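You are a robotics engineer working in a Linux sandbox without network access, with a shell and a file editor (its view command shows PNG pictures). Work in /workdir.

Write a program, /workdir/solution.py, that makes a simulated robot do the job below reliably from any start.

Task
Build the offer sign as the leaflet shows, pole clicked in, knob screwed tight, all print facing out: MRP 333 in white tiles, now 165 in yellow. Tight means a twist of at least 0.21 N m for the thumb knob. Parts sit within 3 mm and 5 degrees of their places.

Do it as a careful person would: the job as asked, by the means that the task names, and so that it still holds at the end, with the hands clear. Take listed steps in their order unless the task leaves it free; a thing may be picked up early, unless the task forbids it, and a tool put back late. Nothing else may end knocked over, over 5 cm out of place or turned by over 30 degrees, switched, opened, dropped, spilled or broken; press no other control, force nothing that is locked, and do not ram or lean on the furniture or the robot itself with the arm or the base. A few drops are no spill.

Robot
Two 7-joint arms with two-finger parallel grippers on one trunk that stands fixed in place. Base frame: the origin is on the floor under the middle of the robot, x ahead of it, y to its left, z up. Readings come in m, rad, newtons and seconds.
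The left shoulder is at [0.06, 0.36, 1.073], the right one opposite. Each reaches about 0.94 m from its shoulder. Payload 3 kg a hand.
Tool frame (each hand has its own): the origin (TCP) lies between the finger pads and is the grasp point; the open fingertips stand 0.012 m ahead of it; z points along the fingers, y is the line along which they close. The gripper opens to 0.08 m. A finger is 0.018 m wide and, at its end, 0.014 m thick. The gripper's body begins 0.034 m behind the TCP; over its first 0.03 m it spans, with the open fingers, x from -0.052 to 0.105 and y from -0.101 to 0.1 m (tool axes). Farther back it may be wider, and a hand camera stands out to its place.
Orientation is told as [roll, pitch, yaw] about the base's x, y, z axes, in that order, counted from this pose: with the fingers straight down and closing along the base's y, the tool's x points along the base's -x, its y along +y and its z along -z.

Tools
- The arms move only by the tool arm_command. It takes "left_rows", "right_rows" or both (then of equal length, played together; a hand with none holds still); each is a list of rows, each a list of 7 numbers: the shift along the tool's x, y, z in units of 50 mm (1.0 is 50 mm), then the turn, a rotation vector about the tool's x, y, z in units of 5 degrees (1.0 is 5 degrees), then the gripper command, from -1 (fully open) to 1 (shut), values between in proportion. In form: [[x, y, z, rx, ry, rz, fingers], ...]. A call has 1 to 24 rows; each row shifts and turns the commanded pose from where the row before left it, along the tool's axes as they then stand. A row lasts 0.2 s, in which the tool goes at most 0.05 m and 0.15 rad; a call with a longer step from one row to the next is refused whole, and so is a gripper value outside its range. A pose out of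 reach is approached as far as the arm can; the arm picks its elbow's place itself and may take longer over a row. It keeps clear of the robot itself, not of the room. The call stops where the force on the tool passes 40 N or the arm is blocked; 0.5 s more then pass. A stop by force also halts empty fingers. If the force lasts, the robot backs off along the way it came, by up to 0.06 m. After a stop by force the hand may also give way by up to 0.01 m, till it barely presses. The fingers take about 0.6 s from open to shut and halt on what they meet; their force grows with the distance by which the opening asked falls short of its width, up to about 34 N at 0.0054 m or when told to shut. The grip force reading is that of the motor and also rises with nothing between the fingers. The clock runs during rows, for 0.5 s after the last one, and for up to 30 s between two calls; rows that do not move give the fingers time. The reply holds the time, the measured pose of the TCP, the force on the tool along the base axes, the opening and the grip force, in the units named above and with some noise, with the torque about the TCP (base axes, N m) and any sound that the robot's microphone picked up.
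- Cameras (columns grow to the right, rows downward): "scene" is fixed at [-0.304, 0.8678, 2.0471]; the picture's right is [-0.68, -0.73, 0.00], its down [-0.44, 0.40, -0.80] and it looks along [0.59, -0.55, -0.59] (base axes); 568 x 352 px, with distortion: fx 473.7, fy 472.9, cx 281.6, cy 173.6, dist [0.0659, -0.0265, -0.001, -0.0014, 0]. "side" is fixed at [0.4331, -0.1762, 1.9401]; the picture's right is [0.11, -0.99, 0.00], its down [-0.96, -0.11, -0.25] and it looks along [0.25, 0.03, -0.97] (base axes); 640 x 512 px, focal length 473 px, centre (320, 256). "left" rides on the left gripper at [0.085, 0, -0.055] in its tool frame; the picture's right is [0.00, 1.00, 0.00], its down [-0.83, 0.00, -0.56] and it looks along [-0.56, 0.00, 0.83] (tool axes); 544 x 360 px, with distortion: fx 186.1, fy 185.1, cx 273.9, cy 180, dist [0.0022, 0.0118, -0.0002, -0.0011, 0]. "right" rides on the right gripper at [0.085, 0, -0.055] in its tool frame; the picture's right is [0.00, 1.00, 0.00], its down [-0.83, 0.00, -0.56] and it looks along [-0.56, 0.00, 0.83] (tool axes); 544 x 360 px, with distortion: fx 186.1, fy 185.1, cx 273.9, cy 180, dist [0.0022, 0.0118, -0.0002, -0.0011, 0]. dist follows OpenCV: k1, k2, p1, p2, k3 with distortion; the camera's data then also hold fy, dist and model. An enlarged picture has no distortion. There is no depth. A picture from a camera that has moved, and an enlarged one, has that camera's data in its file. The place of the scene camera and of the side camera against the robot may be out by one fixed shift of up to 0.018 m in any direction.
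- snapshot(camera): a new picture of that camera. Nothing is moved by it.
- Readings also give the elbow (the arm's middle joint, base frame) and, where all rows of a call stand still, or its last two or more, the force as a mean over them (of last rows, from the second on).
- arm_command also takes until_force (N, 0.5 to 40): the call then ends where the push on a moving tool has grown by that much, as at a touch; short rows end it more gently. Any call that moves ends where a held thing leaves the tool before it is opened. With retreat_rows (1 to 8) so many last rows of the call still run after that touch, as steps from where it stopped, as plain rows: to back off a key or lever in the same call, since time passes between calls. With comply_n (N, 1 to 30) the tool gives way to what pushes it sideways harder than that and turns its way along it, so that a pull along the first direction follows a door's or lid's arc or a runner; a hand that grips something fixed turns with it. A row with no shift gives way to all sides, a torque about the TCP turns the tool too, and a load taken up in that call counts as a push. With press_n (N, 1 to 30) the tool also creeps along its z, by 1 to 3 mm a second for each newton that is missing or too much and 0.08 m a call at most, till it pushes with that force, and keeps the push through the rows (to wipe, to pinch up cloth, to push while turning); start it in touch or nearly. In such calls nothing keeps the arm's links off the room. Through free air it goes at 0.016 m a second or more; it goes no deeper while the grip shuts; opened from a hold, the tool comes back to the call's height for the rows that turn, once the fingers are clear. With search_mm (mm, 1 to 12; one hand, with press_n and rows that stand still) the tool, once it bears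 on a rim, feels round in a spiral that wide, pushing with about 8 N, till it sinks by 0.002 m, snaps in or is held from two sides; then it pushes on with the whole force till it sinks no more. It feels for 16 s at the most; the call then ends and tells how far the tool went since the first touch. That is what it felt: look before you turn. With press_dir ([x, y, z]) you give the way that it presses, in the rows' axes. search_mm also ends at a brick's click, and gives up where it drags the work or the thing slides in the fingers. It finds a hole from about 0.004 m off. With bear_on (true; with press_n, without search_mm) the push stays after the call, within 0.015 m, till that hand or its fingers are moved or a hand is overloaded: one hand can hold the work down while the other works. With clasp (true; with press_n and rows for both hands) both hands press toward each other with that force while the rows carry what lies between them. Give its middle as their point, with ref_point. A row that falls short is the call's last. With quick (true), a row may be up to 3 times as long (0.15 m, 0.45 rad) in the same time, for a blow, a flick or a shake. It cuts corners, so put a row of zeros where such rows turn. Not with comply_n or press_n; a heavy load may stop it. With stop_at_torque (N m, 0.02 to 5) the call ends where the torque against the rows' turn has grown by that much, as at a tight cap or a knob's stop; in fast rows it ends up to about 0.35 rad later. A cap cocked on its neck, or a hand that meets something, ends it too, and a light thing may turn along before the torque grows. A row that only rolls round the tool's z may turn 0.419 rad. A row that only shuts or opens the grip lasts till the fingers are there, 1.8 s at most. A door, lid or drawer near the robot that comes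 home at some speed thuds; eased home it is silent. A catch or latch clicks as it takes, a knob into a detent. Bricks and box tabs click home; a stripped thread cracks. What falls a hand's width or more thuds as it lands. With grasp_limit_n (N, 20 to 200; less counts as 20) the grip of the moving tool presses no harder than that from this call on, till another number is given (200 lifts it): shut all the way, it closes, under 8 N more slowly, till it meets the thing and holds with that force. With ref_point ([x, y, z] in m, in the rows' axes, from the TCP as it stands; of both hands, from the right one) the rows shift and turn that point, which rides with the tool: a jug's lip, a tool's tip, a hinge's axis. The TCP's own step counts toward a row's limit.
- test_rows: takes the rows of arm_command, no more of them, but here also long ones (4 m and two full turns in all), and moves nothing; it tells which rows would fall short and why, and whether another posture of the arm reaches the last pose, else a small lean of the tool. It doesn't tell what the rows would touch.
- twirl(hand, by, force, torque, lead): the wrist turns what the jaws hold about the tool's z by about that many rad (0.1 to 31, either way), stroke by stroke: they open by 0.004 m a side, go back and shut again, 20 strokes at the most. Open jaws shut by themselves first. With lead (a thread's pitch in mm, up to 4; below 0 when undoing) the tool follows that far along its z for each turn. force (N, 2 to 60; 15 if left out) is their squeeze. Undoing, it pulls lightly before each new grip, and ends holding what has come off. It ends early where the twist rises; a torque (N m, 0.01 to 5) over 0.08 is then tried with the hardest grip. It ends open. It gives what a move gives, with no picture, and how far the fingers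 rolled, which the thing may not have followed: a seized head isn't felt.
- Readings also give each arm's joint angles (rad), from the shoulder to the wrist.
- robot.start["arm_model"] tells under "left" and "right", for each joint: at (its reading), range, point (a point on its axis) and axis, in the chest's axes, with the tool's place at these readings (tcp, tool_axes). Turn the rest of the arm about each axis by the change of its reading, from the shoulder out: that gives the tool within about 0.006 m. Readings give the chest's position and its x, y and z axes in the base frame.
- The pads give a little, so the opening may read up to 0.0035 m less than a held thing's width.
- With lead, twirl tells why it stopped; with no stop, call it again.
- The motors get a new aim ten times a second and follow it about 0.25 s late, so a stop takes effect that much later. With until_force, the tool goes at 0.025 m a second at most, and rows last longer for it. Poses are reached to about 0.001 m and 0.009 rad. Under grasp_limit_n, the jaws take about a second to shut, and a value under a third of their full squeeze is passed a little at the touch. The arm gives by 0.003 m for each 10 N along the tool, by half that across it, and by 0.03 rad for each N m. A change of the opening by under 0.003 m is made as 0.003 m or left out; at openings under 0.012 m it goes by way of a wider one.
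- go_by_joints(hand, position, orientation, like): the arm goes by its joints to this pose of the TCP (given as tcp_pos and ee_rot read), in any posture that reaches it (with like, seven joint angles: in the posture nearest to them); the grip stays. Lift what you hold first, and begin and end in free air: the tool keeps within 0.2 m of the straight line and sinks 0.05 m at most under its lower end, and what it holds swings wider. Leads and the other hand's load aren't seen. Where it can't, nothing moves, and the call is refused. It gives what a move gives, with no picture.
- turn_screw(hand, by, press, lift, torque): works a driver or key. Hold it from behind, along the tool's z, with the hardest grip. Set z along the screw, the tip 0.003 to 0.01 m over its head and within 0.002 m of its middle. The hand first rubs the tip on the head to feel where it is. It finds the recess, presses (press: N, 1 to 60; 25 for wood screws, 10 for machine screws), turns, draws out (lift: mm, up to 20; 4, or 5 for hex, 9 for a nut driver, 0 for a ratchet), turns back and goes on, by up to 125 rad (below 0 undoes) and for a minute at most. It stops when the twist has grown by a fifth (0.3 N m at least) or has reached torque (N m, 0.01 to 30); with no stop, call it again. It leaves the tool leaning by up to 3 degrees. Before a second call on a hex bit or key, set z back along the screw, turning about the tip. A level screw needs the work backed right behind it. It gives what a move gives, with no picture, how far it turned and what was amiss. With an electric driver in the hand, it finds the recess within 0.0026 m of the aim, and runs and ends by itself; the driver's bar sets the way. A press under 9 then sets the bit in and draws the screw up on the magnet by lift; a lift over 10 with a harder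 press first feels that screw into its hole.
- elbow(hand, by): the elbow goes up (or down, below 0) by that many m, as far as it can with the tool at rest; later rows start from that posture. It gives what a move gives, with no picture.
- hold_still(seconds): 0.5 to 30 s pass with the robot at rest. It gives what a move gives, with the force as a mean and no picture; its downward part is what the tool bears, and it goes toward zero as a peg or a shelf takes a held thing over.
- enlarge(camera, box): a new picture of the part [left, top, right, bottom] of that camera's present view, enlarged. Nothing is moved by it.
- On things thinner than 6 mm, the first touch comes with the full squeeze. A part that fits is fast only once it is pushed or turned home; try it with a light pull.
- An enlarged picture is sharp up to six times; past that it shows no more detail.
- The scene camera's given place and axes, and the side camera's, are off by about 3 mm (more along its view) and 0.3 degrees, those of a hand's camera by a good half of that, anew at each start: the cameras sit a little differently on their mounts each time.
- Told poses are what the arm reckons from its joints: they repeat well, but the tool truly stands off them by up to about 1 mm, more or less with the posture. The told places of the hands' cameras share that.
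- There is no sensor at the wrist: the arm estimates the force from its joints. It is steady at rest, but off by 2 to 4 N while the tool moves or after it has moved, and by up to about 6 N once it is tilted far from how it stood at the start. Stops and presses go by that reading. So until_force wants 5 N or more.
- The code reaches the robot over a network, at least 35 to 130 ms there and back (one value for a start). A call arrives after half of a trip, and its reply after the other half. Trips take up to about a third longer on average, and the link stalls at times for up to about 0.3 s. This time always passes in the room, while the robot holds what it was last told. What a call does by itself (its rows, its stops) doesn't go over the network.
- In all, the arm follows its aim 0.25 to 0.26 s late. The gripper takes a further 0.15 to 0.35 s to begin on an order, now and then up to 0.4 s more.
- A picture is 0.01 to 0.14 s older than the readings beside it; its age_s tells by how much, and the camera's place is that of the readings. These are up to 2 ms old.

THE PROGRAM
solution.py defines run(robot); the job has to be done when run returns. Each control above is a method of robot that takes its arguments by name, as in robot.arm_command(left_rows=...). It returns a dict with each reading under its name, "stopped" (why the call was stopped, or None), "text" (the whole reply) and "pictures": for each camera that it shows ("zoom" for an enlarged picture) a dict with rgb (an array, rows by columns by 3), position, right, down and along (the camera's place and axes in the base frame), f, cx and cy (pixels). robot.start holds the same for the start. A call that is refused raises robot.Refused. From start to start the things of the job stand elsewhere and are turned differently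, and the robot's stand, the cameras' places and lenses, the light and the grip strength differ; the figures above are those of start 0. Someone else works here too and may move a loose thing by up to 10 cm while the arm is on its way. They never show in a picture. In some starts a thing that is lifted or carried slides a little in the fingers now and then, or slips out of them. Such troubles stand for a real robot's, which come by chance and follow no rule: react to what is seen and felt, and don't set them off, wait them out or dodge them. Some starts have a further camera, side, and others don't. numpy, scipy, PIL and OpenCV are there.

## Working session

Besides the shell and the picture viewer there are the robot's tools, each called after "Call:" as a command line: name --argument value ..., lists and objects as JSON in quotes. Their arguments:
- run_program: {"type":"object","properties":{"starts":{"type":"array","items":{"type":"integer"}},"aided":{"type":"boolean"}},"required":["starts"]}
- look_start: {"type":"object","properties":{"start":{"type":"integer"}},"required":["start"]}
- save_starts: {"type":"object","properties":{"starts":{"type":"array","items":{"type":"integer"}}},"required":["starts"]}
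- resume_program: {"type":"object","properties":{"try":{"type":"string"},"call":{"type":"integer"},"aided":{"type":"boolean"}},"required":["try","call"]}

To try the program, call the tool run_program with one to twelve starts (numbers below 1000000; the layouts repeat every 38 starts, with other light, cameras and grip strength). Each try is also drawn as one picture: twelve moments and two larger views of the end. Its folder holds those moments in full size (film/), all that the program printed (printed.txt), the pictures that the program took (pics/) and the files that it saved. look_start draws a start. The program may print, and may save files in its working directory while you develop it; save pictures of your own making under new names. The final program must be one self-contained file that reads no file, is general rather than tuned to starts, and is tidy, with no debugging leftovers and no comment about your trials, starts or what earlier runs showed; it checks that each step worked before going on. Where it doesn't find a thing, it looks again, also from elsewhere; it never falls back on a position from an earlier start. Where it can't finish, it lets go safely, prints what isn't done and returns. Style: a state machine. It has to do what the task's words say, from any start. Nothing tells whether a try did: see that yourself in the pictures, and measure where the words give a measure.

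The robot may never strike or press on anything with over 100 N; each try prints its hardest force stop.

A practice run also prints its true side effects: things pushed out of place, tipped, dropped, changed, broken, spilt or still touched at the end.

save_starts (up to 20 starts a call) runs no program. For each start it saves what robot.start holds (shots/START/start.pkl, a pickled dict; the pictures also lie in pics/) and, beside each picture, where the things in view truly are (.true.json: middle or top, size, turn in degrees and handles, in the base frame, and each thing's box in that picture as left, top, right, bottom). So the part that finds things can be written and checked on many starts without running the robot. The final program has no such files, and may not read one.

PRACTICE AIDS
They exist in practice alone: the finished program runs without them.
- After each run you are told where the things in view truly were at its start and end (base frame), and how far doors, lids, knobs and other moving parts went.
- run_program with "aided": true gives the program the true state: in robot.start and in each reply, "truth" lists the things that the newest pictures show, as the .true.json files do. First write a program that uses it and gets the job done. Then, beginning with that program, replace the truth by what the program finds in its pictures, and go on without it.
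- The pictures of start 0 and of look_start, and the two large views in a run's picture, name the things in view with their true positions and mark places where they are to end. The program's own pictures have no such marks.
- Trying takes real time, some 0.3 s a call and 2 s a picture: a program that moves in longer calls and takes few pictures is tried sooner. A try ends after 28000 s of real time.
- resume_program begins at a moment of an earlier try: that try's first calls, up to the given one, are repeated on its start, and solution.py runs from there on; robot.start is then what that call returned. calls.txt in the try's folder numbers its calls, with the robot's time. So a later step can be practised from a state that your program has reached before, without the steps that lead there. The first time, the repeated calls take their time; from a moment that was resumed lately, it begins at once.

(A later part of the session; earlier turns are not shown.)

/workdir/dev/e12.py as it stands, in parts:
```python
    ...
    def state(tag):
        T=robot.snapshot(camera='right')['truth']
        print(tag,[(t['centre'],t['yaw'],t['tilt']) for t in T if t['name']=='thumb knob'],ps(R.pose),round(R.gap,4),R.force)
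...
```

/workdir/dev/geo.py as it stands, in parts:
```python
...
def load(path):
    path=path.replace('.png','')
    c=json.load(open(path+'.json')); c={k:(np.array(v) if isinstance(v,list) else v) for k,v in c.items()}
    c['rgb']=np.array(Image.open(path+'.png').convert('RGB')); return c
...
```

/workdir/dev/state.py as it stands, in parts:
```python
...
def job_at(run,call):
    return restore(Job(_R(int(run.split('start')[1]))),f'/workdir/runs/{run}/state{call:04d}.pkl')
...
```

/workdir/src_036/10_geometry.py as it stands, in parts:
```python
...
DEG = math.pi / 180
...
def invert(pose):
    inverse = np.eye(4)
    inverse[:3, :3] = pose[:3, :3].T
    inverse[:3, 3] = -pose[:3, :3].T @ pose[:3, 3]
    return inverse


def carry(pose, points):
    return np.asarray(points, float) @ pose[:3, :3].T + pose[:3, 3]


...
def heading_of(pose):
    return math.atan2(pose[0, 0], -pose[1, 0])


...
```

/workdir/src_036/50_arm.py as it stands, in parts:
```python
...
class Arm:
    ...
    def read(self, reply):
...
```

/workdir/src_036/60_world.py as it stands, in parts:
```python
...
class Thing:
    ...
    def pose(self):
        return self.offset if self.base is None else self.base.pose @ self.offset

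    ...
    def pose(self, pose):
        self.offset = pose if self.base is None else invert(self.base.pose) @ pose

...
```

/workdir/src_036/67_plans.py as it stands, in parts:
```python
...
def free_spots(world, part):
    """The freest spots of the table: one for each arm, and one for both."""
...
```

```bash
cd /workdir && cat dev/state.py dev/fk.py dev/routes38.py dev/plan38.py; python3 - <<'E'
import pickle
s=pickle.load(open('shots/0/start.pkl','rb'))
print(s['arm_model']['left']['range'])
E
```

```text
exec(open('/workdir/dev/core.py').read())
class _R:
    Refused=Exception
    def __init__(s,start): s.start=pickle.load(open(f'/workdir/shots/{start%38}/start.pkl','rb'))
_t=open('/workdir/dev/trace.py').read(); import pickle as _pickle; exec(_t[_t.index('def restore'):_t.index('def resume')])
def job_at(run,call):
    return restore(Job(_R(int(run.split('start')[1]))),f'/workdir/runs/{run}/state{call:04d}.pkl')
def view_of(run,n,arm,gap=80):
    v=loadv(f'/workdir/runs/{run}/pics/{n:03d}_zoom',invert(arm.told_mount)@arm.mount,white=arm.white)
    v.tool=v.camera@invert(arm.mount); v.blockers=[(finger_shape(gap),v.tool)]; return v
exec(open('/workdir/dev/core.py').read())
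def fk(model,q,chest):
    P=np.array(model['point'])+chest; A=np.array(model['axis']); T=np.eye(4); pts=[]; axs=[]
    for p,a,at_,qi in zip(P,A,model['at'],q):
        pts.append(carry(T,p)); axs.append(T[:3,:3]@a); T=T@shift(*p)@turn(a,qi-at_)@shift(*-p)
    tool=shift(*(np.array(model['tcp'])+chest)); tool[:3,:3]=np.array(model['tool_axes']).T
    return np.array(pts),np.array(axs),T@tool
if __name__=='__main__':
    np.set_printoptions(precision=3)
    d=pickle.load(open('shots/19/start.pkl','rb')); R=type('R',(),{'start':d})
    for side,q in(('right',[-0.11,1.17,0.2,0.87,-0.55,0.45,-2.66]),('right',[0.84,0.48,-0.92,1.66,0.74,1.23,-1.78]),('left',[0.37,-0.03,0.06,2.33,-0.5,0.43,0.83]),('right',[0.49,0.27,-0.28,1.77,-0.02,0.78,0.24])):
        arm=Arm(R,side); p,a,T=fk(d['arm_model'][side],q,np.array(d['chest position']))
        print('tcp',T[:3,3],'z',T[:3,2],'\n elbow',p[3],'bend',p[5],'axis6',a[5],'fore',a[4]); print(' model',arm.forearm(T)[:2].ravel())
        roll=carry(T,(0,0,-WRIST_LENGTH)); out=roll-arm.shoulder
        for i in range(4):
            side_=unit(np.cross(out,T[:3,2])); bend=roll-WRIST_OFFSET*np.cross(T[:3,2],side_)
            span=min(np.linalg.norm(bend-arm.shoulder),UPPER_ARM+FOREARM-1e-4); o=unit(bend-arm.shoulder); along=(UPPER_ARM**2-FOREARM**2+span**2)/(2*span)
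            elbow=arm.shoulder+o*along+unit(EZ-o*o[2])*math.sqrt(max(UPPER_ARM**2-along**2,0))
            f=unit(bend-elbow); up=unit(EZ-f*f[2]); out=f*math.cos(.2116)-up*math.sin(.2116)
            print('  it',i,'elbow',elbow,'bend',bend,'axis6',side_,'fore',out)
exec(open('/workdir/dev/core.py').read()); use('plan38')
def put(arm,pose,opening): arm.pose=arm.aim=pose; arm.gap=arm.opening=opening
def leg(w,arm,goal,name,out):
    t0=time.time(); o=w.other(arm)
    if distance(o.pose,o.rest)>.02:
        try: w.route(o,o.rest)
        except NoWay: out.append('PARK!')
        put(o,o.rest,o.gap)
    try: way=w.route(arm,goal); s='%d'%len(way)
    except NoWay: s='NOWAY'
    if s=="NOWAY" or time.time()-t0>2: out.append('%s:%s(%.0fs)'%(name,s,time.time()-t0))
    put(arm,goal,arm.gap)
def play(j,m,out):
    w=j.world; arm,part,each=m.arm,m.part,m.grip; tool=part.pose@each.pose; j.move=m
    leg(w,arm,arm.within_reach(drawn_back(tool,.06),.01),'to '+part.name,out)
    put(arm,raised(tool,part.lift),each.width); arm.opening=0; part.attach(arm,invert(each.pose))
    leg(w,arm,arm.within_reach(j.tool_goal(m.seat.entry+.015),.003),'carry '+part.name,out)
    put(arm,arm.within_reach(raised(j.tool_goal(each.short),.028),.003),each.width+RELEASE); w.set_in(part,m.seat,m.offset)
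if __name__=='__main__':
  for s in map(int,sys.argv[1:]):
    t0=time.time(); j=job_of(s); w=j.world; j.knob_sought=True; j.plan_pull(); w.foot.pose=nudged(w.foot.pose,j.pull); out=[]
    for a in j.arms: put(a,a.rest,.08)
    for st in j.steps:
        while not w.occupant(st.seat):
            m=next_move(w,j.candidates(st),st.seat) or clearing_move(w,j.candidates(st),st.seat); play(j,m,out)
        if st.seat.shape is KNOB:
            arm,stand=twirl_stand(j.arms,w.knob.pose); leg(w,arm,arm.within_reach(raised(stand,.03),.006),'twirl',out)
        if st.seat.shape in TILES:
            arm,stand=pressing_stand(w,w.occupant(st.seat)); leg(w,arm,arm.within_reach(raised(stand,.028),.003),'press',out)
    print(s,' '.join(out),'%.0fs'%(time.time()-t0),flush=True)
exec(open('/workdir/dev/core.py').read()); use('survey11')
def job_of(s):
    P=true_poses(s); j=Job(FakeRobot(s)); w=j.world; w.station.pose=w.rack.pose=P['rack']; w.holder.pose=P['holder']@shift(0,0,.0005)
    w.foot.pose=P['sign foot']; w.frame.pose=P['sign frame']; k=P['thumb knob'][:3,3]
    w.knob.pose=shift(k[0],k[1],k[2])@shift(0,0,0)@ways_to_rest(KNOB)[1 if s in (14,31) else 0]
    for t,d in zip(w.tiles,'3832357186'): t.digit=d
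    return j
def desc(p,start):
    z=(start@p.grip.pose)[:3,2]; return '%s%2.0f/%.1f%s'%(p.arm.side[0].upper(),math.degrees(math.acos(min(1,-z[2]))),p.cost,'M' if p.grip.cost>2 else 'e' if p.grip.short>.008 else ' ')
if __name__=='__main__':
  for s in map(int,sys.argv[1:]):
    t0=time.time(); j=job_of(s); w=j.world; arms=j.arms
    j.knob_sought=True; j.plan_pull(); d=j.pull; P=1; w.foot.pose=nudged(w.foot.pose,d); t1=time.time()
    out=['%2d d%3.0f,%3.0f%s tw%s'%(s,-d[0]/MM,d[1]/MM,'' if P else '!',twirl_stand(arms,w.foot.pose@at((0,0,12+54.5+118.9)))[0].side[0])]
    for st in j.steps:
        while not w.occupant(st.seat):
            m=next_move(w,j.candidates(st),st.seat) or clearing_move(w,j.candidates(st),st.seat)
            if not m: out.append('--NONE--'); j.candidates(st)[0].attach(st.seat.base,st.seat.offsets[0],st.seat); break
            out.append(desc(m,m.part.pose)+('' if m.seat is st.seat else '>'))
            w.set_in(m.part,m.seat,m.offset)
    print(' '.join(out),'%.0f+%.0fs'%(t1-t0,time.time()-t1),flush=True)
[[-2.86234, 2.86234], [-1.72788, 1.72788], [-2.86234, 2.86234], [0.10472, 3.03687], [-2.86234, 2.86234], [-0.57596, 3.12414], [-3.64774, 2.07694]]
```

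```bash
cd /workdir && n=$(grep -n "left the tool" runs/036_start130/log.txt | head -1 | cut -d: -f1); sed -n "$((n-4)),$((n+62))p" runs/036_start130/log.txt | cut -c1-200
```

```text
#73 135s/340s grasp 
      gap 16.1
DROPS [1, 2, 5, 7]
#81 144s/347s carry 
       right arm_command #83 ['heard: thud', 'stopped in row 11 (right hand): the held thing left the tool'] [0.0, -0.3, -2.1] 0.0
      go failed right [ 776.9 -118.  1095.4] miss [-70.2  -0.6  39.7] 0.1deg spare 85 twist -63 swing [  0.8 -20.    0. ] q [0.34, 0.23, 0.04, 1.71, -0.16, 0.88, 0.42]
   SETBACK the right arm was stopped: stopped in row 11 (right hand): the held thing left the tool; the commanded pose is now the measured one 
#83 149s/355s recover 
#85 151s/357s search pole
      o022 fit pole 0.11 moved [0.5 1.2 6. ] 0.8deg  err [ 81.1 -90.8  87.4] h-180 tilt93 FAILED
      o023 fit pole 0.20 moved [0.7 0.7 7. ] 0.6deg  err [ 154.5 -465.2   85.2] h178 tilt93 FAILED
      o024 tum01 far 3 0.57 0.53 at [696.9 -25.3 894.4] y [-0.  0.  1.] z [-0.2  1.  -0. ]  err [-0.1  0.7 -1.6] h101 tilt93 12s
      o025 tum02 close 3 0.59 0.59 0.59 at [696.9 -25.4 894.7] y [-0.  0.  1.] z [-0.2  1.  -0. ]  err [-0.1  0.6 -1.3] h101 tilt93 5s
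      look_round True 0.64  err [-0.1  0.5 -1.3] h101 tilt93
#100 182s/401s approach right pole  lean 34 cost 4.12 -> foot MAKESHIFT at [ 0.   6.7 85. ] y[ 1. -0.  0.] z[-0.  -0.9 -0.5] w16 put lean 59
      o026 fit pole 0.86 moved [-0.9  1.2 -0.6] 0.8deg  err [-1.   1.7 -2. ] h101 tilt93 
      o027 fit pole 0.88 moved [-0.1 -0.4  0.1] 0.1deg  err [-1.   1.3 -1.9] h101 tilt93 
#106 196s/411s grasp 
       right arm_command #110 ['stopped in row 8 (right hand): touch; the commanded pose now'] [2.7, 1.0, -0.9] 0.026
   SETBACK the fingers met something over the pole 
#111 202s/416s recover 
#115 206s/420s search pole
      o028 fit pole 0.11 moved [0.2 1.8 4.3] 1.9deg  err [ 80.8 -90.2  85.6] h-180 tilt93 FAILED
      o029 fit pole 0.24 moved [ 0.3  0.2 -0.1] 0.7deg  err [ 154.1 -465.7   78. ] h178 tilt93 FAILED
      o030 tum03 far 3 0.55 0.55 0.55 at [696.5 -25.4 895. ] y [-0.  0.  1.] z [-0.2  1.  -0. ]  err [-0.5  0.6 -1. ] h101 tilt93 19s
      o031 tum04 close 3 0.60 0.60 0.60 at [696.9 -25.5 894.5] y [-0.  0.  1.] z [-0.2  1.  -0. ]  err [-0.1  0.5 -1.5] h101 tilt93 12s
      look_round True 0.65  err [-0.1  0.5 -1.6] h101 tilt93
#132 246s/483s approach right pole  lean 34 cost 4.72 -> foot MAKESHIFT at [ 0.   6.7 85. ] y[ 1. -0.  0.] z[-0.  -0.9 -0.5] w16 put lean 59
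      o032 fit pole 0.87 moved [-0.9  1.  -0.6] 0.9deg  err [-1.   1.5 -2.2] h101 tilt93 
      o033 fit pole 0.85 moved [0.1 0.2 0.1] 0.1deg  err [-0.9  1.7 -2.1] h101 tilt93 
#137 260s/493s grasp 
       right arm_command #143 ['stopped in row 7 (right hand): touch; the commanded pose now'] [2.9, 1.7, -1.9] 0.026
   SETBACK the fingers met something over the pole 
#144 267s/499s recover 
#148 272s/502s search pole
      o034 fit pole 0.12 moved [0.1 2.  3.4] 2.2deg  err [ 80.8 -90.   84.8] h180 tilt93 FAILED
      o035 fit pole 0.26 moved [-0.5  2.  -4. ] 2.4deg  err [ 153.2 -463.9   74.2] h179 tilt93 FAILED
      o036 tum05 far 3 0.52 0.51 0.51 0.52 at [696.6 -25.4 894.9] y [-0.  0.  1.] z [-0.2  1.  -0. ]  err [-0.4  0.6 -1.1] h101 tilt93 20s
      o037 tum06 close 3 0.61 0.61 at [697.  -25.4 894.7] y [-0.  0.  1.] z [-0.2  1.  -0. ]  err [ 0.   0.6 -1.3] h101 tilt93 14s
      look_round True 0.66  err [ 0.1  0.6 -1.3] h101 tilt93
#165 312s/570s approach left pole  lean 2 cost 5.06 -> station MAKESHIFT at [  0.    5.6 125. ] y[-1.  0. -0.] z[ 0. -1. -0.] w16 put lean 0
      o038 fit pole 0.67 moved [ 0.3 -0.1  0. ] 0.4deg  err [ 0.3  0.4 -1.3] h101 tilt93 
      o039 fit pole 0.70 moved [ 0.3 -0.8  0.1] 0.3deg  err [ 0.6 -0.4 -1.3] h101 tilt93 
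#171 330s/583s grasp 
      gap 16.1
#179 338s/592s carry 
#182 343s/599s align 
      o040 held pole 1 0.75/0.77/0.37 moved [ 0.4 -0.1  0.8] 0.6deg  err [ 0.6 -0.8 -1.2] h84 tilt90
#185 345s/602s insert 
       left arm_command #186 ['stopped in row 4 (left hand): touch; the commanded pose now '] [0.0, -1.9, 2.6] 0.0161
   SETBACK the pole did not go in height 3.2
#186 347s/604s recover 
      replan True None cost 5.06
#189 350s/610s carry 
#189 350s/610s lay_down 
       left arm_command #193 ['stopped in row 7 (left hand): touch; the commanded pose now '] [-1.4, -0.9, 3.3] 0.0161
       left arm_command #195 ['heard: thud'] [0.1, -1.0, -1.7] 0.025
#195 364s/627s search pole
      o041 tum07 far 3 0.27 0.25 0.25 0.21 at [614.1 -91.1 870.1] y [ 0. -0.  1.] z [ 0. -1. -0.]  err [365.1  30.9 862.1] h144 tilt90 14s
      o042 tum08 close 3 0.25 0.25 0.23 0.22 at [ 609.1 -104.8  883.9] y [ 0. -0.  1.] z [ 0. -1. -0.]  err [360.1  17.2 875.9] h144 tilt90 6s
      look_round False 0.25 
      o043 find pole 0.33 [670.8 -24.1 896.0] h89.4 t90.0  err [420.9   7.4 888. ] h143 tilt90 4s
      o044 tum09 close 3 0.27 0.25 0.19 0.21 at [ 673.2 -142.5  897.7] y [-0.  0.  1.] z [ 0. -1.  0.]  err [424.2 -20.5 889.7] h146 tilt90 5s
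      o045 find pole 0.30 [667.6 -31.1 896.0] h91.3 t90.0  err [420.6   0.4 888. ] h145 tilt90 7s
      o046 tum10 close 3 0.28 0.32 0.26 0.17 at [ 674.5 -158.1  894.9] y [ 0. -0.  1.] z [ 0. -1. -0.]  err [425.5 -36.1 886.9] h147 tilt90 6s
      look_for pole False 0.29  err [425.9 -36.2 886. ] h147 tilt90
      o047 find pole 0.40 [544.7 -41.3 884.0] h-90.0 t90.0  err [295.7 171.2 876. ] h-36 tilt90 3s
```

View /workdir/shots/16/pics/000_side.png

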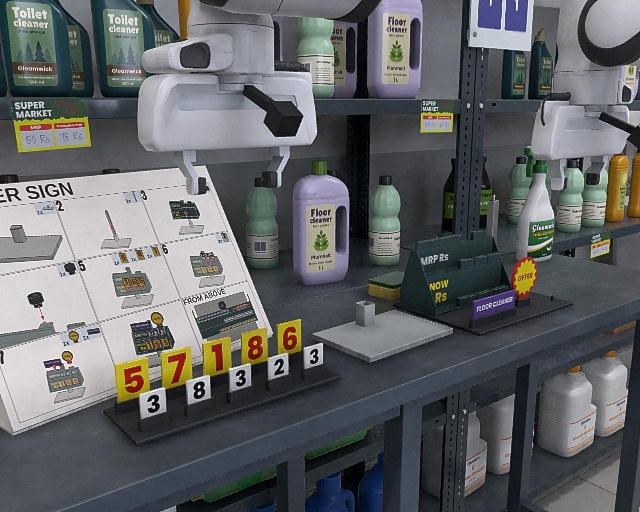

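```bash
cd /workdir && sed -n '186,197p' runs/036_start130/calls.txt | cut -c1-260; cat > /tmp/t.py <<'E'
exec(open('/workdir/dev/state.py').read())
np.set_printoptions(precision=3,suppress=True)
import glob
print(sorted(glob.glob('runs/036_start130/state*'))[5:])
j=job_at('036_start130',195); w=j.world
print(w.station.pose[:3,3],heading_of(w.station.pose)/DEG)
print('pole',w.pole.pose,'\n',carry(invert(w.station.pose),w.pole.corners))
for a in j.arms: print(a.pose)
print(carry(invert(w.station.pose),free_spots(w,w.pole)))
E
python3 /tmp/t.py; cat src/30_parts.py | sed -n 1,220p | grep -n "STATION\|TABLE_FRONT\|def ways_to_rest" 
```

```text
186 346.7 s arm_command
187 347.7 s hold_still
188 348.9 s arm_command
189 349.9 s hold_still
190 352.4 s arm_command
191 357.8 s arm_command
192 358.6 s arm_command
193 360.6 s arm_command
194 362.1 s arm_command
195 363.7 s arm_command
196 365.5 s arm_command
197 371.1 s arm_command
['runs/036_start130/state0033.pkl', 'runs/036_start130/state0037.pkl', 'runs/036_start130/state0063.pkl', 'runs/036_start130/state0068.pkl', 'runs/036_start130/state0085.pkl', 'runs/036_start130/state0100.pkl', 'runs/036_start130/state0115.pkl', 'runs/036_start130/state0132.pkl', 'runs/036_start130/state0148.pkl', 'runs/036_start130/state0165.pkl', 'runs/036_start130/state0195.pkl']
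[0.729 0.185 0.876] -0.08133540027859273
pole [[-0.255 -0.007  0.967  0.534]
 [ 0.967  0.004  0.255 -0.032]
 [-0.006  1.     0.006  0.886]
 [ 0.     0.     0.     1.   ]] 
 [[ 0.21  -0.197  0.017]
 [ 0.21  -0.197  0.018]
 [ 0.211 -0.197  0.018]
 [ 0.224 -0.193  0.018]
 [ 0.225 -0.193  0.018]
 [ 0.225 -0.193  0.017]
 [ 0.225 -0.193  0.004]
 [ 0.225 -0.193  0.003]
 [ 0.224 -0.193  0.002]
 [ 0.211 -0.197  0.002]
 [ 0.21  -0.197  0.003]
 [ 0.21  -0.197  0.003]
 [ 0.166 -0.033  0.018]
 [ 0.166 -0.033  0.019]
 [ 0.167 -0.033  0.019]
 [ 0.18  -0.029  0.019]
 [ 0.181 -0.029  0.019]
 [ 0.181 -0.029  0.018]
 [ 0.181 -0.029  0.004]
 [ 0.181 -0.029  0.004]
 [ 0.18  -0.029  0.003]
 [ 0.167 -0.032  0.003]
 [ 0.166 -0.033  0.004]
 [ 0.166 -0.033  0.004]
 [ 0.171 -0.031  0.011]
 [ 0.171 -0.031  0.012]
 [ 0.171 -0.031  0.013]
 [ 0.172 -0.031  0.013]
 [ 0.172 -0.031  0.014]
 [ 0.173 -0.031  0.014]
 [ 0.174 -0.031  0.014]
 [ 0.174 -0.031  0.014]
 [ 0.175 -0.03   0.014]
 [ 0.176 -0.03   0.013]
 [ 0.176 -0.03   0.013]
 [ 0.176 -0.03   0.012]
 [ 0.177 -0.03   0.011]
 [ 0.176 -0.03   0.01 ]
 [ 0.176 -0.03   0.01 ]
 [ 0.176 -0.03   0.009]
 [ 0.175 -0.03   0.009]
 [ 0.174 -0.031  0.008]
 [ 0.174 -0.031  0.008]
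 [ 0.173 -0.031  0.008]
 [ 0.172 -0.031  0.009]
 [ 0.172 -0.031  0.009]
 [ 0.171 -0.031  0.01 ]
 [ 0.171 -0.031  0.01 ]
 [ 0.168 -0.021  0.011]
 [ 0.168 -0.021  0.012]
 [ 0.168 -0.021  0.013]
 [ 0.169 -0.021  0.013]
 [ 0.17  -0.02   0.014]
 [ 0.17  -0.02   0.014]
 [ 0.171 -0.02   0.014]
 [ 0.172 -0.02   0.014]
 [ 0.172 -0.02   0.014]
 [ 0.173 -0.02   0.013]
 [ 0.173 -0.019  0.013]
 [ 0.174 -0.019  0.012]
 [ 0.174 -0.019  0.011]
 [ 0.174 -0.019  0.011]
 [ 0.173 -0.019  0.01 ]
 [ 0.173 -0.02   0.009]
 [ 0.172 -0.02   0.009]
 [ 0.172 -0.02   0.008]
 [ 0.171 -0.02   0.008]
 [ 0.17  -0.02   0.008]
 [ 0.17  -0.02   0.009]
 [ 0.169 -0.021  0.009]
 [ 0.168 -0.021  0.01 ]
 [ 0.168 -0.021  0.011]]
[[ 0.966  0.257 -0.004  0.656]
 [ 0.257 -0.966 -0.006 -0.   ]
 [-0.005  0.005 -1.     0.928]
 [ 0.     0.     0.     1.   ]]
[[-1.     0.004  0.     0.379]
 [ 0.004  1.     0.002 -0.5  ]
 [ 0.     0.002 -1.     1.159]
 [ 0.     0.     0.     1.   ]]
[[-0.3   -0.055  0.   ]
 [ 0.18  -0.055  0.   ]
 [ 0.86  -0.055  0.   ]]
9:TABLE_FRONT = -112.0
135:    shape.box((-600, 1200), (TABLE_FRONT, 600), (-60, 0), edges=False)
155:STATION = make_station()
166:def ways_to_rest(shape, fallen=True):
```

```bash
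cd /workdir && cat src/20_shape.py | sed -n 1,173p; sed -n '/^STATION/,/^$/p;/def station/,/^$/p;/def ways_to_rest/,/^$/p;/def spins_of/,/^$/p;/^FOOT/,/^$/p' src/30_parts.py
```

```text
# ---------------------------------------------------------------------------
# Shapes: edges to be matched with pictures, coloured skin, and convex solids
# that hide things from a camera and stand in the way of a hand.
# ---------------------------------------------------------------------------

class Solid:
    """A convex body given by its corners."""

    def __init__(self, corners):
        self.corners = np.asarray(corners, float)
        planes = np.unique(np.round(ConvexHull(self.corners).equations, 7), axis=0)
        self.normals, self.offsets = planes[:, :3], -planes[:, 3]

    def depth(self, points):
        """How far each point lies outside (a lower bound); below 0 inside."""
        return (points @ self.normals.T - self.offsets).max(axis=-1)

    def cover(self, eye, points, shrink=0.35 * MM):
        """At what share of the way from each point to the eye this body is left; 0 where it is not in the way."""
        room = self.offsets - shrink - points @ self.normals.T
        rate = (eye - points) @ self.normals.T
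        rate[np.abs(rate) < 1e-12] = 1e-12
        reach = room / rate
        enter = np.where(rate < 0, reach, 0.0).max(axis=1)
        leave = np.where(rate > 0, reach, 1.0).min(axis=1)
        return np.where(enter < leave, leave, 0.0)


class Shape:
    """A part's model.  x points to its right, y to its back and z up; drawn in mm."""

    def __init__(self, spacing=3.0):
        self.spacing = spacing
        self.points, self.tangents, self.radii = np.zeros((0, 3)), np.zeros((0, 3)), np.zeros(0)
        self.skin, self.solids = {}, []

    def _add_edge(self, points, tangents, radius=0.0):
        self.points = np.vstack([self.points, np.asarray(points) * MM])
        self.tangents = np.vstack([self.tangents, np.broadcast_to(tangents, np.shape(points))])
        self.radii = np.append(self.radii, np.full(len(points), radius * MM))

    def line(self, start, end, radius=0.0):
        """A straight edge; with a radius, the two outlines of a rod about it."""
        start, end = np.array(start, float), np.array(end, float)
        count = int(np.linalg.norm(end - start) / self.spacing + 0.987)
        points = start + np.outer((np.arange(count) + 0.5) / count, end - start)
        for side in ((radius, -radius) if radius else (0.0,)):
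            self._add_edge(points, unit(end - start), side)

    def ring(self, centre, radius, axis=2, count=None):
        count = count or max(10, int(2 * math.pi * radius / self.spacing + 0.987))
        angles = (np.arange(count) + 0.5) * 2 * math.pi / count
        spokes = np.insert(np.c_[np.cos(angles), np.sin(angles)], axis, 0.0, axis=1)
        self._add_edge(np.array(centre) + radius * spokes, np.cross(np.eye(3)[axis], spokes))

    def rectangle(self, centre, half_x, half_y, corner=0.0):
        """The straight sides of a level rectangle with rounded corners."""
        x, y, z = centre
        for side in (-1, 1):
            self.line((x - half_x + corner, y + side * half_y, z), (x + half_x - corner, y + side * half_y, z))
            self.line((x + side * half_x, y - half_y + corner, z), (x + side * half_x, y + half_y - corner, z))

    def prism(self, polygon, axis, low, high, edges=True):
        ends = [np.insert(np.array(polygon, float), axis, level, axis=1) for level in (low, high)]
        self.solids.append(Solid(np.vstack(ends) * MM))
        if edges:
            for index in range(len(polygon)):
                self.line(ends[0][index], ends[1][index])
                for end in ends:
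                    self.line(end[index - 1], end[index])

    def box(self, xs, ys, zs, edges=True):
        corners = [(xs[0], ys[0]), (xs[1], ys[0]), (xs[1], ys[1]), (xs[0], ys[1])]
        self.prism(corners, 2, *zs, edges=edges)

    def cylinder(self, centre, radius, low, high, axis=2):
        angles = np.arange(24) * math.pi / 12
        self.prism(np.array(centre) + radius * np.c_[np.cos(angles), np.sin(angles)], axis, low, high, edges=False)
        ends = [np.insert(np.array(centre, float), axis, level) for level in (low, high)]
        self.line(*ends, radius=radius)
        for end in ends:
            self.ring(end, radius, axis)

    def post(self, centre, half_x, half_y, corner, low, high):
        """An upright bar with rounded corners."""
        x, y = centre
        polygon = []
        for quarter, (side_x, side_y) in enumerate(((1, 1), (-1, 1), (-1, -1), (1, -1))):
            axis = (x + side_x * (half_x - corner), y + side_y * (half_y - corner))
            self.line((*axis, low), (*axis, high), radius=corner)
            for angle in (quarter + np.array([0, 0.5, 1])) * math.pi / 2:
                polygon.append((axis[0] + corner * math.cos(angle), axis[1] + corner * math.sin(angle)))
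        self.prism(polygon, 2, low, high, edges=False)
        for level in (low, high):
            self.rectangle((x, y, level), half_x, half_y, corner * 0.7)

    def paint(self, colour, xs, ys, zs, counts=(5, 1, 5)):
        """Marks a patch of the surface as having a colour."""
        grid = np.meshgrid(*[np.linspace(*span, count) for span, count in zip((xs, ys, zs), counts)])
        points = np.stack(grid, axis=-1).reshape(-1, 3) * MM
        self.skin[colour] = np.vstack([self.skin.get(colour, np.zeros((0, 3))), points])

    def add(self, other, pose):
        self.points = np.vstack([self.points, carry(pose, other.points)])
        self.tangents = np.vstack([self.tangents, other.tangents @ pose[:3, :3].T])
        self.radii = np.append(self.radii, other.radii)
        self.solids += [Solid(carry(pose, solid.corners)) for solid in other.solids]
        for colour, points in other.skin.items():
            self.skin[colour] = np.vstack([self.skin.get(colour, np.zeros((0, 3))), carry(pose, points)])
        return self

    @cached_property
    def corners(self):
        return np.vstack([solid.corners for solid in self.solids])

    @cached_property
    def middle(self):
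        return (self.corners.min(axis=0) + self.corners.max(axis=0)) / 2

    @cached_property
    def size(self):
        """Radius of a ball about the middle that holds the shape."""
        return float(np.linalg.norm(self.corners - self.middle, axis=1).max())

    @cached_property
    def hull(self):
        low, high = self.corners.min(axis=0), self.corners.max(axis=0)
        return Solid(list(product(*zip(low, high))))

    def cover(self, pose, eye, points):
        """Like a Solid's cover.  There may be an eye for each point."""
        back = invert(pose)
        eye, points = np.broadcast_arrays(carry(back, eye), carry(back, points))
        shares = self.hull.cover(eye, points)
        some = shares > 0
        if some.any():
            shares[some] = np.max([solid.cover(eye[some], points[some]) for solid in self.solids], axis=0)
        return shares

    def hides(self, pose, eye, points):
        return self.cover(pose, eye, points) > 0

    def nearest(self, pose, points, most):
        """The least distance of the points from this shape, as far as it is under most."""
        points = carry(invert(pose), points)
        points = points[self.hull.depth(points) < most]
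        return min([most] + [float(solid.depth(points).min()) for solid in self.solids if len(points)])

    def depth(self, pose, points):
        """How far each point lies outside (a lower bound); below 0 inside."""
        return np.min([solid.depth(carry(invert(pose), points)) for solid in self.solids], axis=0)

    def outline(self, pose, eye, some=slice(None)):
        """Edge points and tangents at a pose or a stack of poses; those of rods depend on the eye."""
        axes, radii = np.swapaxes(pose[..., :3, :3], -1, -2), self.radii[some, None]
        points, tangents = self.points[some] @ axes + pose[..., None, :3, 3], self.tangents[some] @ axes
        if not radii.any():
            return points, tangents
        sight = eye - points
        sight -= tangents * np.sum(sight * tangents, axis=-1, keepdims=True)
        sine = radii / np.maximum(np.linalg.norm(sight, axis=-1, keepdims=True), 0.04)
        return points + radii * (np.cross(tangents, unit(sight)) * np.sqrt(1 - sine ** 2) + unit(sight) * sine), tangents


def clearance(bodies, obstacles, most):
    """The least distance between two lists of (shape, pose), as far as it is under most."""
    for (shape, pose), (other, place) in product(bodies, obstacles):
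        if other.nearest(place, carry(pose, [shape.middle]), shape.size + most) < shape.size + most:
            most = other.nearest(place, carry(pose, shape.points), most)
            most = shape.nearest(pose, carry(place, other.points), most)
    return most
FOOT, POLE, FRAME, KNOB, DISC = make_foot(), make_pole(), make_frame(), make_knob(), make_disc()
WHITE_TILE, YELLOW_TILE = make_card(30, 43, "light"), make_card(40, 61, "yellow")
PLATE = make_card(110, 45, "purple")
RACK = make_holder(145, 50, [(place, 30) for place in RACK_WHITE] + [(place, 40) for place in RACK_YELLOW])
HOLDER = make_holder(135, 100, [(HOLDER_PLATE, 110), (HOLDER_DISC, 30)])
HOLDER.box((106, 130), (68, 92), (8, 38), edges=False)
STATION = make_station()
STATION = make_station()
TILES = (WHITE_TILE, YELLOW_TILE)
TILES = (WHITE_TILE, YELLOW_TILE)
CARDS = (*TILES, PLATE, DISC)
CARDS = (*TILES, PLATE, DISC)


def spins_of(shape):
    """The turns about its z that leave a shape as it is."""
    return [turn(EZ, angle * DEG) for angle in range(0, 360, {KNOB: 15, POLE: 90}.get(shape, 360))]

def ways_to_rest(shape, fallen=True):
    """The poses in which a shape may be found on a level top, with its middle over the origin."""
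    all_round = range(0, 360, 15)
    if shape is KNOB:
        ways = [(0, 0), (180, 0), *product([90] * fallen, range(0, 360, 20))]
    elif shape in CARDS:
        ways = product([90, -90], all_round)
    elif shape is POLE:
        ways = product([90], all_round)
    else:
        ways = product([0], range(-30, 31, 15) if shape in (RACK, HOLDER) else all_round)
    poses = [standing((0, 0, 0), heading * DEG) @ turn(EX, tumble * DEG) for tumble, heading in ways]
    return [nudged(pose, -np.append(carry(pose, shape.middle)[:2], carry(pose, shape.corners)[:, 2].min()))
            for pose in poses]
```

```bash
cd /workdir && grep -n "force on the tool\|passed\|blocked\|FORCED\|was stopped" runs/036_start114/log.txt | cut -c1-210 | head -30; n=$(grep -n "FORCED" runs/036_start121/log.txt | sed -n 1p | cut -d: -f1); grep -n "FORCED" runs/036_start121/log.txt
```

```text
60:   FORCED DROP at [ 752.7 -363.7 1137.4] gap 0.0
62:   SETBACK the right arm was stopped: the held thing left the tool 
206:   FORCED DROP at [ 692.5  -35.8 1085.8] gap 0.0
208:   SETBACK the left arm was stopped: the held thing left the tool 
231:       left arm_command #465 ['stopped in row 4 (left hand): the force on the tool passed i'] [-9.0, 5.5, 1.7] 0.0502
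233:   SETBACK the left arm was stopped: stopped in row 4 (left hand): the force on the tool passed its limit at 58 N (the readings are from after the stop); the commanded pose is now the measured one 
269:       right arm_command #559 ['stopped in row 2 (right hand): the force on the tool passed '] [1.5, -3.4, 4.7] 0.0515
271:   SETBACK the right arm was stopped: stopped in row 2 (right hand): the force on the tool passed its limit at 47 N (the readings are from after the stop); the commanded pose is now the measured one 
277:       right arm_command #574 ['stopped in row 2 (right hand): the force on the tool passed '] [-1.4, -0.4, 3.0] 0.0518
279:   SETBACK the right arm was stopped: stopped in row 2 (right hand): the force on the tool passed its limit at 42 N (the readings are from after the stop); the commanded pose is now the measured one 
285:       right arm_command #589 ['stopped in row 2 (right hand): the force on the tool passed '] [0.2, -0.5, 4.5] 0.0518
287:   SETBACK the right arm was stopped: stopped in row 2 (right hand): the force on the tool passed its limit at 44 N (the readings are from after the stop); the commanded pose is now the measured one 
293:       right arm_command #604 ['stopped in row 2 (right hand): the force on the tool passed '] [1.0, -1.6, 6.0] 0.0515
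295:   SETBACK the right arm was stopped: stopped in row 2 (right hand): the force on the tool passed its limit at 50 N (the readings are from after the stop); the commanded pose is now the measured one 
301:       right arm_command #619 ['stopped in row 2 (right hand): the force on the tool passed '] [0.3, -0.3, 3.9] 0.0518
303:   SETBACK the right arm was stopped: stopped in row 2 (right hand): the force on the tool passed its limit at 40 N (the readings are from after the stop); the commanded pose is now the measured one 
342:   FORCED DROP at [ 690.2   58.8 1022.9] gap 0.0
344:   SETBACK the right arm was stopped: the held thing left the tool 
422:   FORCED DROP at [ 714.  -280.3 1149.6] gap 0.0
424:   SETBACK the right arm was stopped: the held thing left the tool 
74:   FORCED DROP at [ 646.4 -146.5 1060.8] gap 0.0
```

```bash
cd /workdir && sed -n '206,272p' runs/036_start114/log.txt | cut -c1-190 | grep -v " fit "; echo; sed -n '72,112p' runs/036_start121/log.txt | cut -c1-190
```

```text
   FORCED DROP at [ 692.5  -35.8 1085.8] gap 0.0
      go failed left [ 722.5 -115.8 1085.8] miss [-29.9  80.7  -0.3] 0.3deg spare 52 twist 73 swing [ -5.3 -27.5   0. ] q [0.44, 0.4, 0.16, 1.64, -0.39, 0.68, 0.64]
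   SETBACK the left arm was stopped: the held thing left the tool 
#393 722s/1067s recover 
#395 724s/1068s search white tile
      o079 tum03 far 3 0.43 0.30 0.30 0.31 at [708.1 -51.3 891.5] y [ 0.4  0.1 -0.9] z [ 0.  -1.  -0.1]  err [-1.9  4.7  1.5] h-1 tilt90 21s
      o080 tum04 close 3 0.30 0.29 0.26 0.24 at [696.3 -45.5 886.9] y [-0.4 -0.1  0.9] z [ 0.9 -0.1  0.4]  err [-13.7  10.5  -3.1] h-93 tilt90 10s
      o081 tum05 close 3 0.30 0.24 0.25 0.22 at [687.1 -65.6 903.8] y [-0.8 -0.1 -0.6] z [-0.4  0.9  0.3]  err [-22.9  -9.6  13.8] h-138 tilt90 5s
      look_round False 0.31 
      o082 find white tile 0.62 [599.1 159.0 877.9] h-90.1 t90.0  err [-102.9    9.5  -27.1] h-90 tilt0 24s
      o083 tum06 close 3 0.30 0.27 0.27 0.24 at [603.8 115.7 834.8] y [-0.5  0.4  0.8] z [-0.2 -0.9  0.3]  err [-98.2 -12.3 -70.2] h91 tilt0 13s
      o084 find white tile 0.37 [487.5 223.5 877.9] h179.9 t90.0  err [-193.   -18.5  -27.1] h180 tilt0 20s
      o085 tum07 close 3 0.32 0.33 0.33 0.29 at [528.6 189.1 836. ] y [-0.5  0.5  0.8] z [ 0.2  0.9 -0.4]  err [-173.4    4.1  -69. ] h-90 tilt0 6s
      look_for white tile False 0.32  err [-173.2    4.   -69.3] h-90 tilt0
      o086 find white tile 0.63 [577.1 136.4 877.9] h179.8 t90.0  err [-103.4    8.4  -27.1] h180 tilt0 17s
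      o087 tum08 close 3 0.26 0.24 0.23 0.23 at [605.5 115.2 831.4] y [-0.5  0.2  0.9] z [-0.1 -1.   0.2]  err [-96.5 -12.8 -73.6] h90 tilt0 7s
      o088 find white tile 0.46 [520.1 35.6 877.9] h-89.8 t90.0  err [-181.9  -56.9  -27.1] h-90 tilt0 24s
      o089 tum09 close 3 0.21 0.23 0.24 0.21 at [545.3  18.7 818.8] y [-0.4  0.1  0.9] z [-0.1 -1.   0. ]  err [-156.7  -52.3  -86.2] h87 tilt0 9s
      o090 tum10 far 3 0.30 0.29 0.24 0.21 at [710.7 -30.4 889.5] y [0.  0.3 1. ] z [-0.1 -1.   0.3]  err [ 0.7 25.6 -0.5] h177 tilt90 15s
      o091 tum11 close 3 0.74 0.74 0.57 0.51 at [709.7 -55.9 889.6] y [ 0. -0. -1.] z [-0. -1.  0.]  err [-0.3  0.1 -0.4] h-1 tilt90 7s
      look_round True 0.74  err [-0.3  0.1 -0.1] h-1 tilt90
#460 904s/1387s approach left white tile 3 lean 46 cost 8.53 -> station MAKESHIFT at [ 13.5 -12.6  21.5] y[ 0. -0. -1.] z[-0.7  0.7 -0. ] w42 put lean 46
       left arm_command #465 ['stopped in row 4 (left hand): the force on the tool passed i'] [-9.0, 5.5, 1.7] 0.0502
      go failed left [696.3 -52.9 920.5] miss [ 2.   5.1 40.7] 1.9deg spare 155 twist 83 swing [ -2.5 -46.2   0. ] q [1.29, 0.76, -0.81, 1.83, -0.16, 0.08, 0.96]
   SETBACK the left arm was stopped: stopped in row 4 (left hand): the force on the tool passed its limit at 58 N (the readings are from after the stop); the commanded pose is now the measur
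#465 918s/1403s recover 
#473 927s/1416s approach right white tile 3 lean 46 cost 8.56 -> station MAKESHIFT at [ 13.5 -12.6  21.5] y[ 0. -0. -1.] z[-0.7  0.7 -0. ] w42 put lean 46
   SETBACK the white tile is the other way round 
#477 938s/1426s recover 
   SETBACK no hand can bring the white tile to its place 
#485 948s/1468s recover 
#487 964s/1478s search white tile
      o094 tum12 far 3 0.38 0.30 0.31 0.31 at [692.  -53.  887.8] y [-0.  -0.1  1. ] z [-0.1 -1.  -0.1]  err [-18.   26.   -2.2] h171 tilt90 12s
      o095 tum13 close 3 0.71 0.73 0.35 0.34 at [710.7 -78.9 889.3] y [ 0. -0. -1.] z [ 0. -1.  0.]  err [ 0.7  0.1 -0.7] h-0 tilt90 6s
      look_round True 0.72  err [ 0.3  0.1 -0.1] h1 tilt90
   SETBACK no hand can bring the white tile to its place 
#499 989s/1542s recover 
#501 1010s/1554s search white tile
      o096 tum14 far 3 0.58 0.57 0.50 0.51 at [ 678.3 -208.1  879.8] y [0.1 0.5 0.9] z [-1.   0.2  0.1]  err [ -31.7 -129.1  -10.2] h81 tilt90 9s
      o097 tum15 close 3 0.49 0.49 0.50 0.50 at [ 678.5 -207.1  880.9] y [-0.   0.2  1. ] z [-1.   0.1 -0. ]  err [ -31.5 -128.1   -9.1] h81 tilt90 6s
      look_round True 0.51  err [ -31.4 -128.2   -9.4] h81 tilt90
   SETBACK no hand can bring the white tile to its place 
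#515 1046s/1619s recover 
#517 1065s/1629s search white tile
      o098 tum16 far 3 0.56 0.56 0.56 0.58 at [ 678.7 -207.3  881.1] y [-0.   0.2  1. ] z [ 1.  -0.1  0. ]  err [ -31.3 -128.3   -8.9] h-100 tilt90 12s
      o099 tum17 close 3 0.53 0.52 0.53 0.51 at [ 678.2 -206.5  883.2] y [-0.1  0.2  1. ] z [ 1.  -0.1  0.2]  err [ -31.8 -127.5   -6.8] h-99 tilt90 8s
      look_round True 0.54  err [ -31.8 -127.5   -6.7] h-99 tilt90
   SETBACK no hand can bring the white tile to its place 
#529 1092s/1697s recover 
#531 1111s/1708s search white tile
      o100 tum18 far 3 0.56 0.57 0.54 0.57 at [ 678.4 -206.8  882.4] y [-0.1  0.1  1. ] z [ 1.  -0.1  0.1]  err [ -31.6 -127.8   -7.6] h-99 tilt90 8s
      o101 tum19 close 3 0.53 0.53 0.48 at [ 678.5 -206.6  881.6] y [-0.1  0.2  1. ] z [ 1.  -0.1  0.1]  err [ -31.5 -127.6   -8.4] h-99 tilt90 6s
      look_round True 0.55  err [ -31.5 -127.4   -8.2] h-99 tilt90
   SETBACK no hand can bring the white tile to its place 
#545 1148s/1772s recover 
#547 1167s/1782s search white tile
      o102 tum20 far 3 0.58 0.58 0.58 0.58 at [ 678.5 -207.1  881.7] y [-0.   0.2  1. ] z [ 1.  -0.1  0. ]  err [ -31.5 -128.1   -8.3] h-99 tilt90 15s
      look_round False 0.58 
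      o103 find white tile 0.33 [751.8 -228.8 889.9] h171.1 t90.0  err [  63.1 -153.1   -0.1] h-100 tilt90 16s
       right arm_command #559 ['stopped in row 2 (right hand): the force on the tool passed '] [1.5, -3.4, 4.7] 0.0515
      go failed right [ 761.7 -262.3 1027.5] miss [ 2.2 -1.1 29. ] 1.4deg spare 110 twist 22 swing [16.9 -6.2  0. ] q [-0.11, 0.46, 0.22, 1.54, 0.25, 1.03, -1.25]
   SETBACK the right arm was stopped: stopped in row 2 (right hand): the force on the tool passed its limit at 47 N (the readings are from after the stop); the commanded pose is now the meas
#559 1203s/1841s recover 

      route rows 16 [[555.0, -335.0, 910.0], [555.0, -335.0, 980.0], [696.0, -45.0, 1104.0], [726.0, 35.0, 1104.0]]
       right arm_command #122 ['heard: thud'] [-1.4, 1.4, -0.5] 0.0386
   FORCED DROP at [ 646.4 -146.5 1060.8] gap 0.0
      go failed right [ 725.8   35.2 1104.3] miss [ -64.8 -152.2  -30.8] 9.2deg spare 54 twist -5 swing [18.4 -7.8  0. ] q [0.04, 0.18, 0.32, 1.92, 0.2, 0.79, -0.78]
   SETBACK the right arm was stopped: the held thing left the tool 
#123 194s/428s recover 
#125 196s/430s search knob
      o030 fit knob 0.35 moved [-1.9  1.  -0.1] 0.1deg  err [ 96.9 220.5 176.8] h153 tilt0 
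#126 196s/431s tighten 
      o031 fit frame 0.63 moved [-0.2  1.6 -0.4] 0.8deg  err [0.1 1.3 0.2] h0 tilt1 
      o032 fit knob 0.10 moved [1.  0.  2.7] 0.0deg  err [ 98.7 220.8 182.7] h153 tilt0 FAILED
   SETBACK the knob is not where it was 
#131 205s/438s recover 
#133 207s/440s search foot
      o033 find foot 0.24 [722.8 50.0 875.7] h7.0 t0.0  err [-1.9 13.9 -0.1] h0 tilt0 5s
      o034 find foot 0.36 [725.2 36.9 875.7] h7.0 t0.0  err [ 0.6  0.8 -0.1] h-0 tilt0 6s
      look_for foot True 0.38  err [ 0.4  0.8 -0.3] h-0 tilt0
#139 217s/461s tighten 
      o035 fit frame 0.63 moved [ 0.9  0.1 -0.2] 0.9deg  err [0.4 1.3 0.4] h0 tilt1 
      o036 fit knob 0.11 moved [ 1.  -0.2  2.5] 0.0deg  err [ 98.8 220.6 182.8] h153 tilt0 FAILED
   SETBACK the knob is not where it was 
#142 222s/465s recover 
#144 224s/466s search knob
      o037 fit knob 0.11 moved [ 0.8 -0.4  5. ] 1.6deg  err [ 98.8 220.5 182. ] h153 tilt0 FAILED
      o038 tum01 far 3 0.16 0.16 0.11 0.12 at [665.4  43.4 955.5] y [0. 0. 1.] z [-1.  -0.1  0. ]  err [ 38.4 227.4  59.5] h150 tilt0 15s
      look_round False 0.16 
      o039 find knob 0.10 [620.1 147.3 889.8] h102.7 t90.0  err [ -4.3 319.6  -6.2] h-111 tilt0 7s
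      o040 find knob 0.24 [616.0 120.3 889.8] h-77.5 t90.0  err [-13.7 316.   -6.2] h69 tilt0 7s
      o041 tum02 close 3 0.15 0.16 0.15 0.15 at [606.6 175.  924.8] y [ 0.  -0.2  1. ] z [-0.2  1.   0.2]  err [-20.4 359.   28.8] h66 tilt0 13s
      o042 tum03 far 3 0.15 0.16 0.10 0.09 at [ 577.8 -120.8  896.8] y [-0.8 -0.   0.6] z [ 0.6 -0.   0.8]  err [-49.2  63.2   0.8] h-34 tilt0 20s
      look_round False 0.15 
      o043 tum04 far 3 0.24 0.24 0.31 0.25 at [672.2 422.4 884.2] y [-0.2  0.   1. ] z [1.  0.  0.2]  err [ 45.2 606.4 -11.8] h-32 tilt0 11s
      o044 tum05 close 3 0.20 0.18 0.14 0.15 at [670.4 415.9 886.9] y [-0.3  0.   0.9] z [ 0.9 -0.   0.3]  err [ 43.4 599.9  -9.1] h-37 tilt0 7s
      o045 tum06 close 3 0.35 0.31 0.30 0.32 at [669.6 325.8 897.8] y [-0.1 -0.   1. ] z [1.  0.  0.1]  err [ 42.6 509.8   1.8] h-34 tilt0 9s
      o046 tum07 close 3 0.26 0.21 0.24 0.24 at [672.  283.2 885.6] y [-0.2  0.   1. ] z [ 1.  -0.   0.2]  err [ 45.  467.2 -10.4] h-35 tilt0 6s
      look_round False 0.30 
      o047 tum08 far 3 0.26 0.17 0.19 0.16 at [ 625.4 -181.4  898.9] y [0.3 0.9 0.2] z [-0.   0.2 -1. ]  err [-1.6  2.6  2.9] h38 tilt0 8s
      o048 tum09 close 3 0.68 at [ 627.4 -183.9  895.4] y [-0.6 -0.8 -0. ] z [-0. -0.  1.]  err [ 0.4  0.1 -0.6] h20 tilt0 8s
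      look_round True 0.68  err [0.3 0.1 0. ] h20 tilt0
#215 424s/737s approach right knob  lean 20 cost 1.26 -> frame
      o049 fit knob 0.74 moved [-0.7 -0.2  0.1] 0.0deg  err [-0.3 -0.1  0.1] h20 tilt0 
```

```bash
cd /workdir && sed -n '/def drawn_back/,/^$/p;/def raised/,/^$/p;/def nudged/,/^$/p' src/10_geometry.py; cat src/00_head.py; sed -n '/^def make_foot/,/^$/p;/^def make_frame/,/^$/p;/^def make_station/,/^$/p;/^def make_hand/,/^$/p;/^def finger_shape/,/^$/p' src/30_parts.py; sed -n '459,467p' runs/036_start114/calls.txt
```

```text
def nudged(pose, move=(0, 0, 0), rotation=(0, 0, 0)):
    """The pose moved along, and turned in place about, the base axes."""
    result = turn(rotation) @ pose
    result[:3, 3] = pose[:3, 3] + move
    return result

def raised(pose, height):
    return nudged(pose, (0, 0, height))

def drawn_back(tool, length):
    """The tool drawn up as steeply as its open fingers can leave what stands between them."""
    return nudged(tool, length * unit(EZ - tool[:3, 1] * tool[2, 1]))

"""Builds the offer sign as its leaflet shows."""

import math
from collections import Counter, namedtuple
from contextlib import contextmanager, suppress
from functools import cached_property, lru_cache, partial
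from itertools import combinations, islice, product

import cv2
import numpy as np
from scipy.spatial import ConvexHull
from scipy.spatial.transform import Rotation
def make_foot():
    shape = Shape(4.0)
    shape.box((-94.7, 94.7), (-106.7, 22.7), (0.3, 11.7))
    shape.spacing = 1.5
    shape.post((0, 0), 13.2, 13.2, 4.0, 12, 48)
    shape.rectangle((0, 0, 48), 10.8, 10.8, 2.5)
    shape.paint("light", (-85, 85), (-98, 14), (12, 12), (7, 5, 1))
    return shape

def make_frame():
    shape = Shape()
    wall = [(-73.5, 0), (12, 0), (12, 30), (-11, 105.5), (-25.7, 105.5), (-73.5, 15)]
    for span in ((-107, -104.1), (104.1, 107)):
        shape.prism(wall, 0, *span)
    for ys, zs in (((-73.5, -46.3), (0.3, 3.5)), ((-49.7, -46.3), (3.5, 64.4)), ((-49.7, -22.4), (61, 64.4)),
                   ((-25.8, -22.4), (64.4, 105.5)), ((-25.8, -11), (102.1, 105.5))):
        shape.box((-104.1, 104.1), ys, zs, edges=False)
    for y, z in ((-73.5, 3.5), (-49.7, 3.5), (-49.7, 64.4), (-25.8, 64.4), (-25.8, 105.5), (-11, 105.5),
                 (-11, 102.1), (-22.4, 61), (-46.3, 0.3)):
        shape.line((-104.1, y, z), (104.1, y, z))
    for places, width in ((YELLOW_SLOTS, 40), (WHITE_SLOTS, 30), ([PLATE_SLOT], 110), ([DISC_SLOT], 30)):
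        for place in places:
            add_slot(shape, place, width)
    shape.spacing = 1.5
    shape.post((0, 0), 11.7, 11.7, 4.0, 69.3, 115.5)
    shape.box((-11.9, 11.9), (-11.9, 11.9), (115.5, 118.9))
    shape.ring((0, 0, 118.9), 3.9)
    for y, zs in ((-49.7, (25, 58)), (-46.3, (10, 55)), (-25.8, (84, 100)), (-22.4, (70, 98))):
        shape.paint("green", (-30, 95), (y, y), zs, (6, 1, 2))
    for x in (-107, 107):
        shape.paint("green", (x, x), (-45, -10), (15, 60), (1, 2, 2))
    return shape

def make_station():
    """The table and all that stands round the work, about the middle of the tile rack."""
    shape = Shape()
    shape.box((-600, 1200), (TABLE_FRONT, 600), (-60, 0), edges=False)
    shape.box((-600, 1200), (278, 600), (295, 900), edges=False)
    shape.box((-600, 1200), (325, 600), (0, 295), edges=False)
    shape.box((765, 825), (268, 325), (0, 295), edges=False)
    shape.box((885, 1200), (150, 325), (0, 295), edges=False)
    shape.box((435, 545), (152, 238), (0, 33), edges=False)
    shape.box((-475, -365), (150, 325), (0, 295), edges=False)
    shape.box((-800, -560), (40, 325), (0, 295), edges=False)
    leaflet = Shape()
    leaflet.prism([(-108, 0), (97, 0), (60, 266), (25, 266)], 0, -210, 210, edges=False)
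    return shape.add(leaflet, at((-57, 200, 0)) @ turn(EZ, 12 * DEG))

def finger_shape(gap_mm):
    shape = Shape(4.0)
    for side in (-1, 1):
        inner = side * gap_mm / 2
        pad = [(-8.9, -6), (8.9, -6), (8.9, 9.3), (5.5, 12), (-5.5, 12), (-8.9, 9.3)]
        shape.prism(pad, 1, inner, inner + side * 14.3)
        shank = [(8, -6), (15.6, -6), (26.5, -23), (26.5, -34), (10, -34)]
        shape.prism([(inner + side * y, z) for y, z in shank], 0, -9.5, 9.5)
    shape.box((-18, 18), (-102, 102), (-105, -34), edges=False)
    return shape

def make_hand():
    """The gripper's body with its camera and wrist, in tool axes, and a little air round it."""
    shape = Shape(9.0)
    shape.box((-22, 22), (-106, 106), (-109, -30))
    shape.box((-56, -18), (-20, 20), (-84, -39))
    shape.prism([(67, -41), (110, -41), (110, -83), (28, -104), (18, -81)], 1, -17, 17)
    shape.cylinder((0, 0), 49, -200, -101)
    shape.box((-24, 24), (-88, -40), (-152, -105))
    return shape

459 904.4 s arm_command
460 904.5 s enlarge
461 913.5 s arm_command
462 914.3 s arm_command
463 916.5 s arm_command
464 916.6 s enlarge
465 917.9 s arm_command
466 918.9 s hold_still
467 920.1 s arm_command
```

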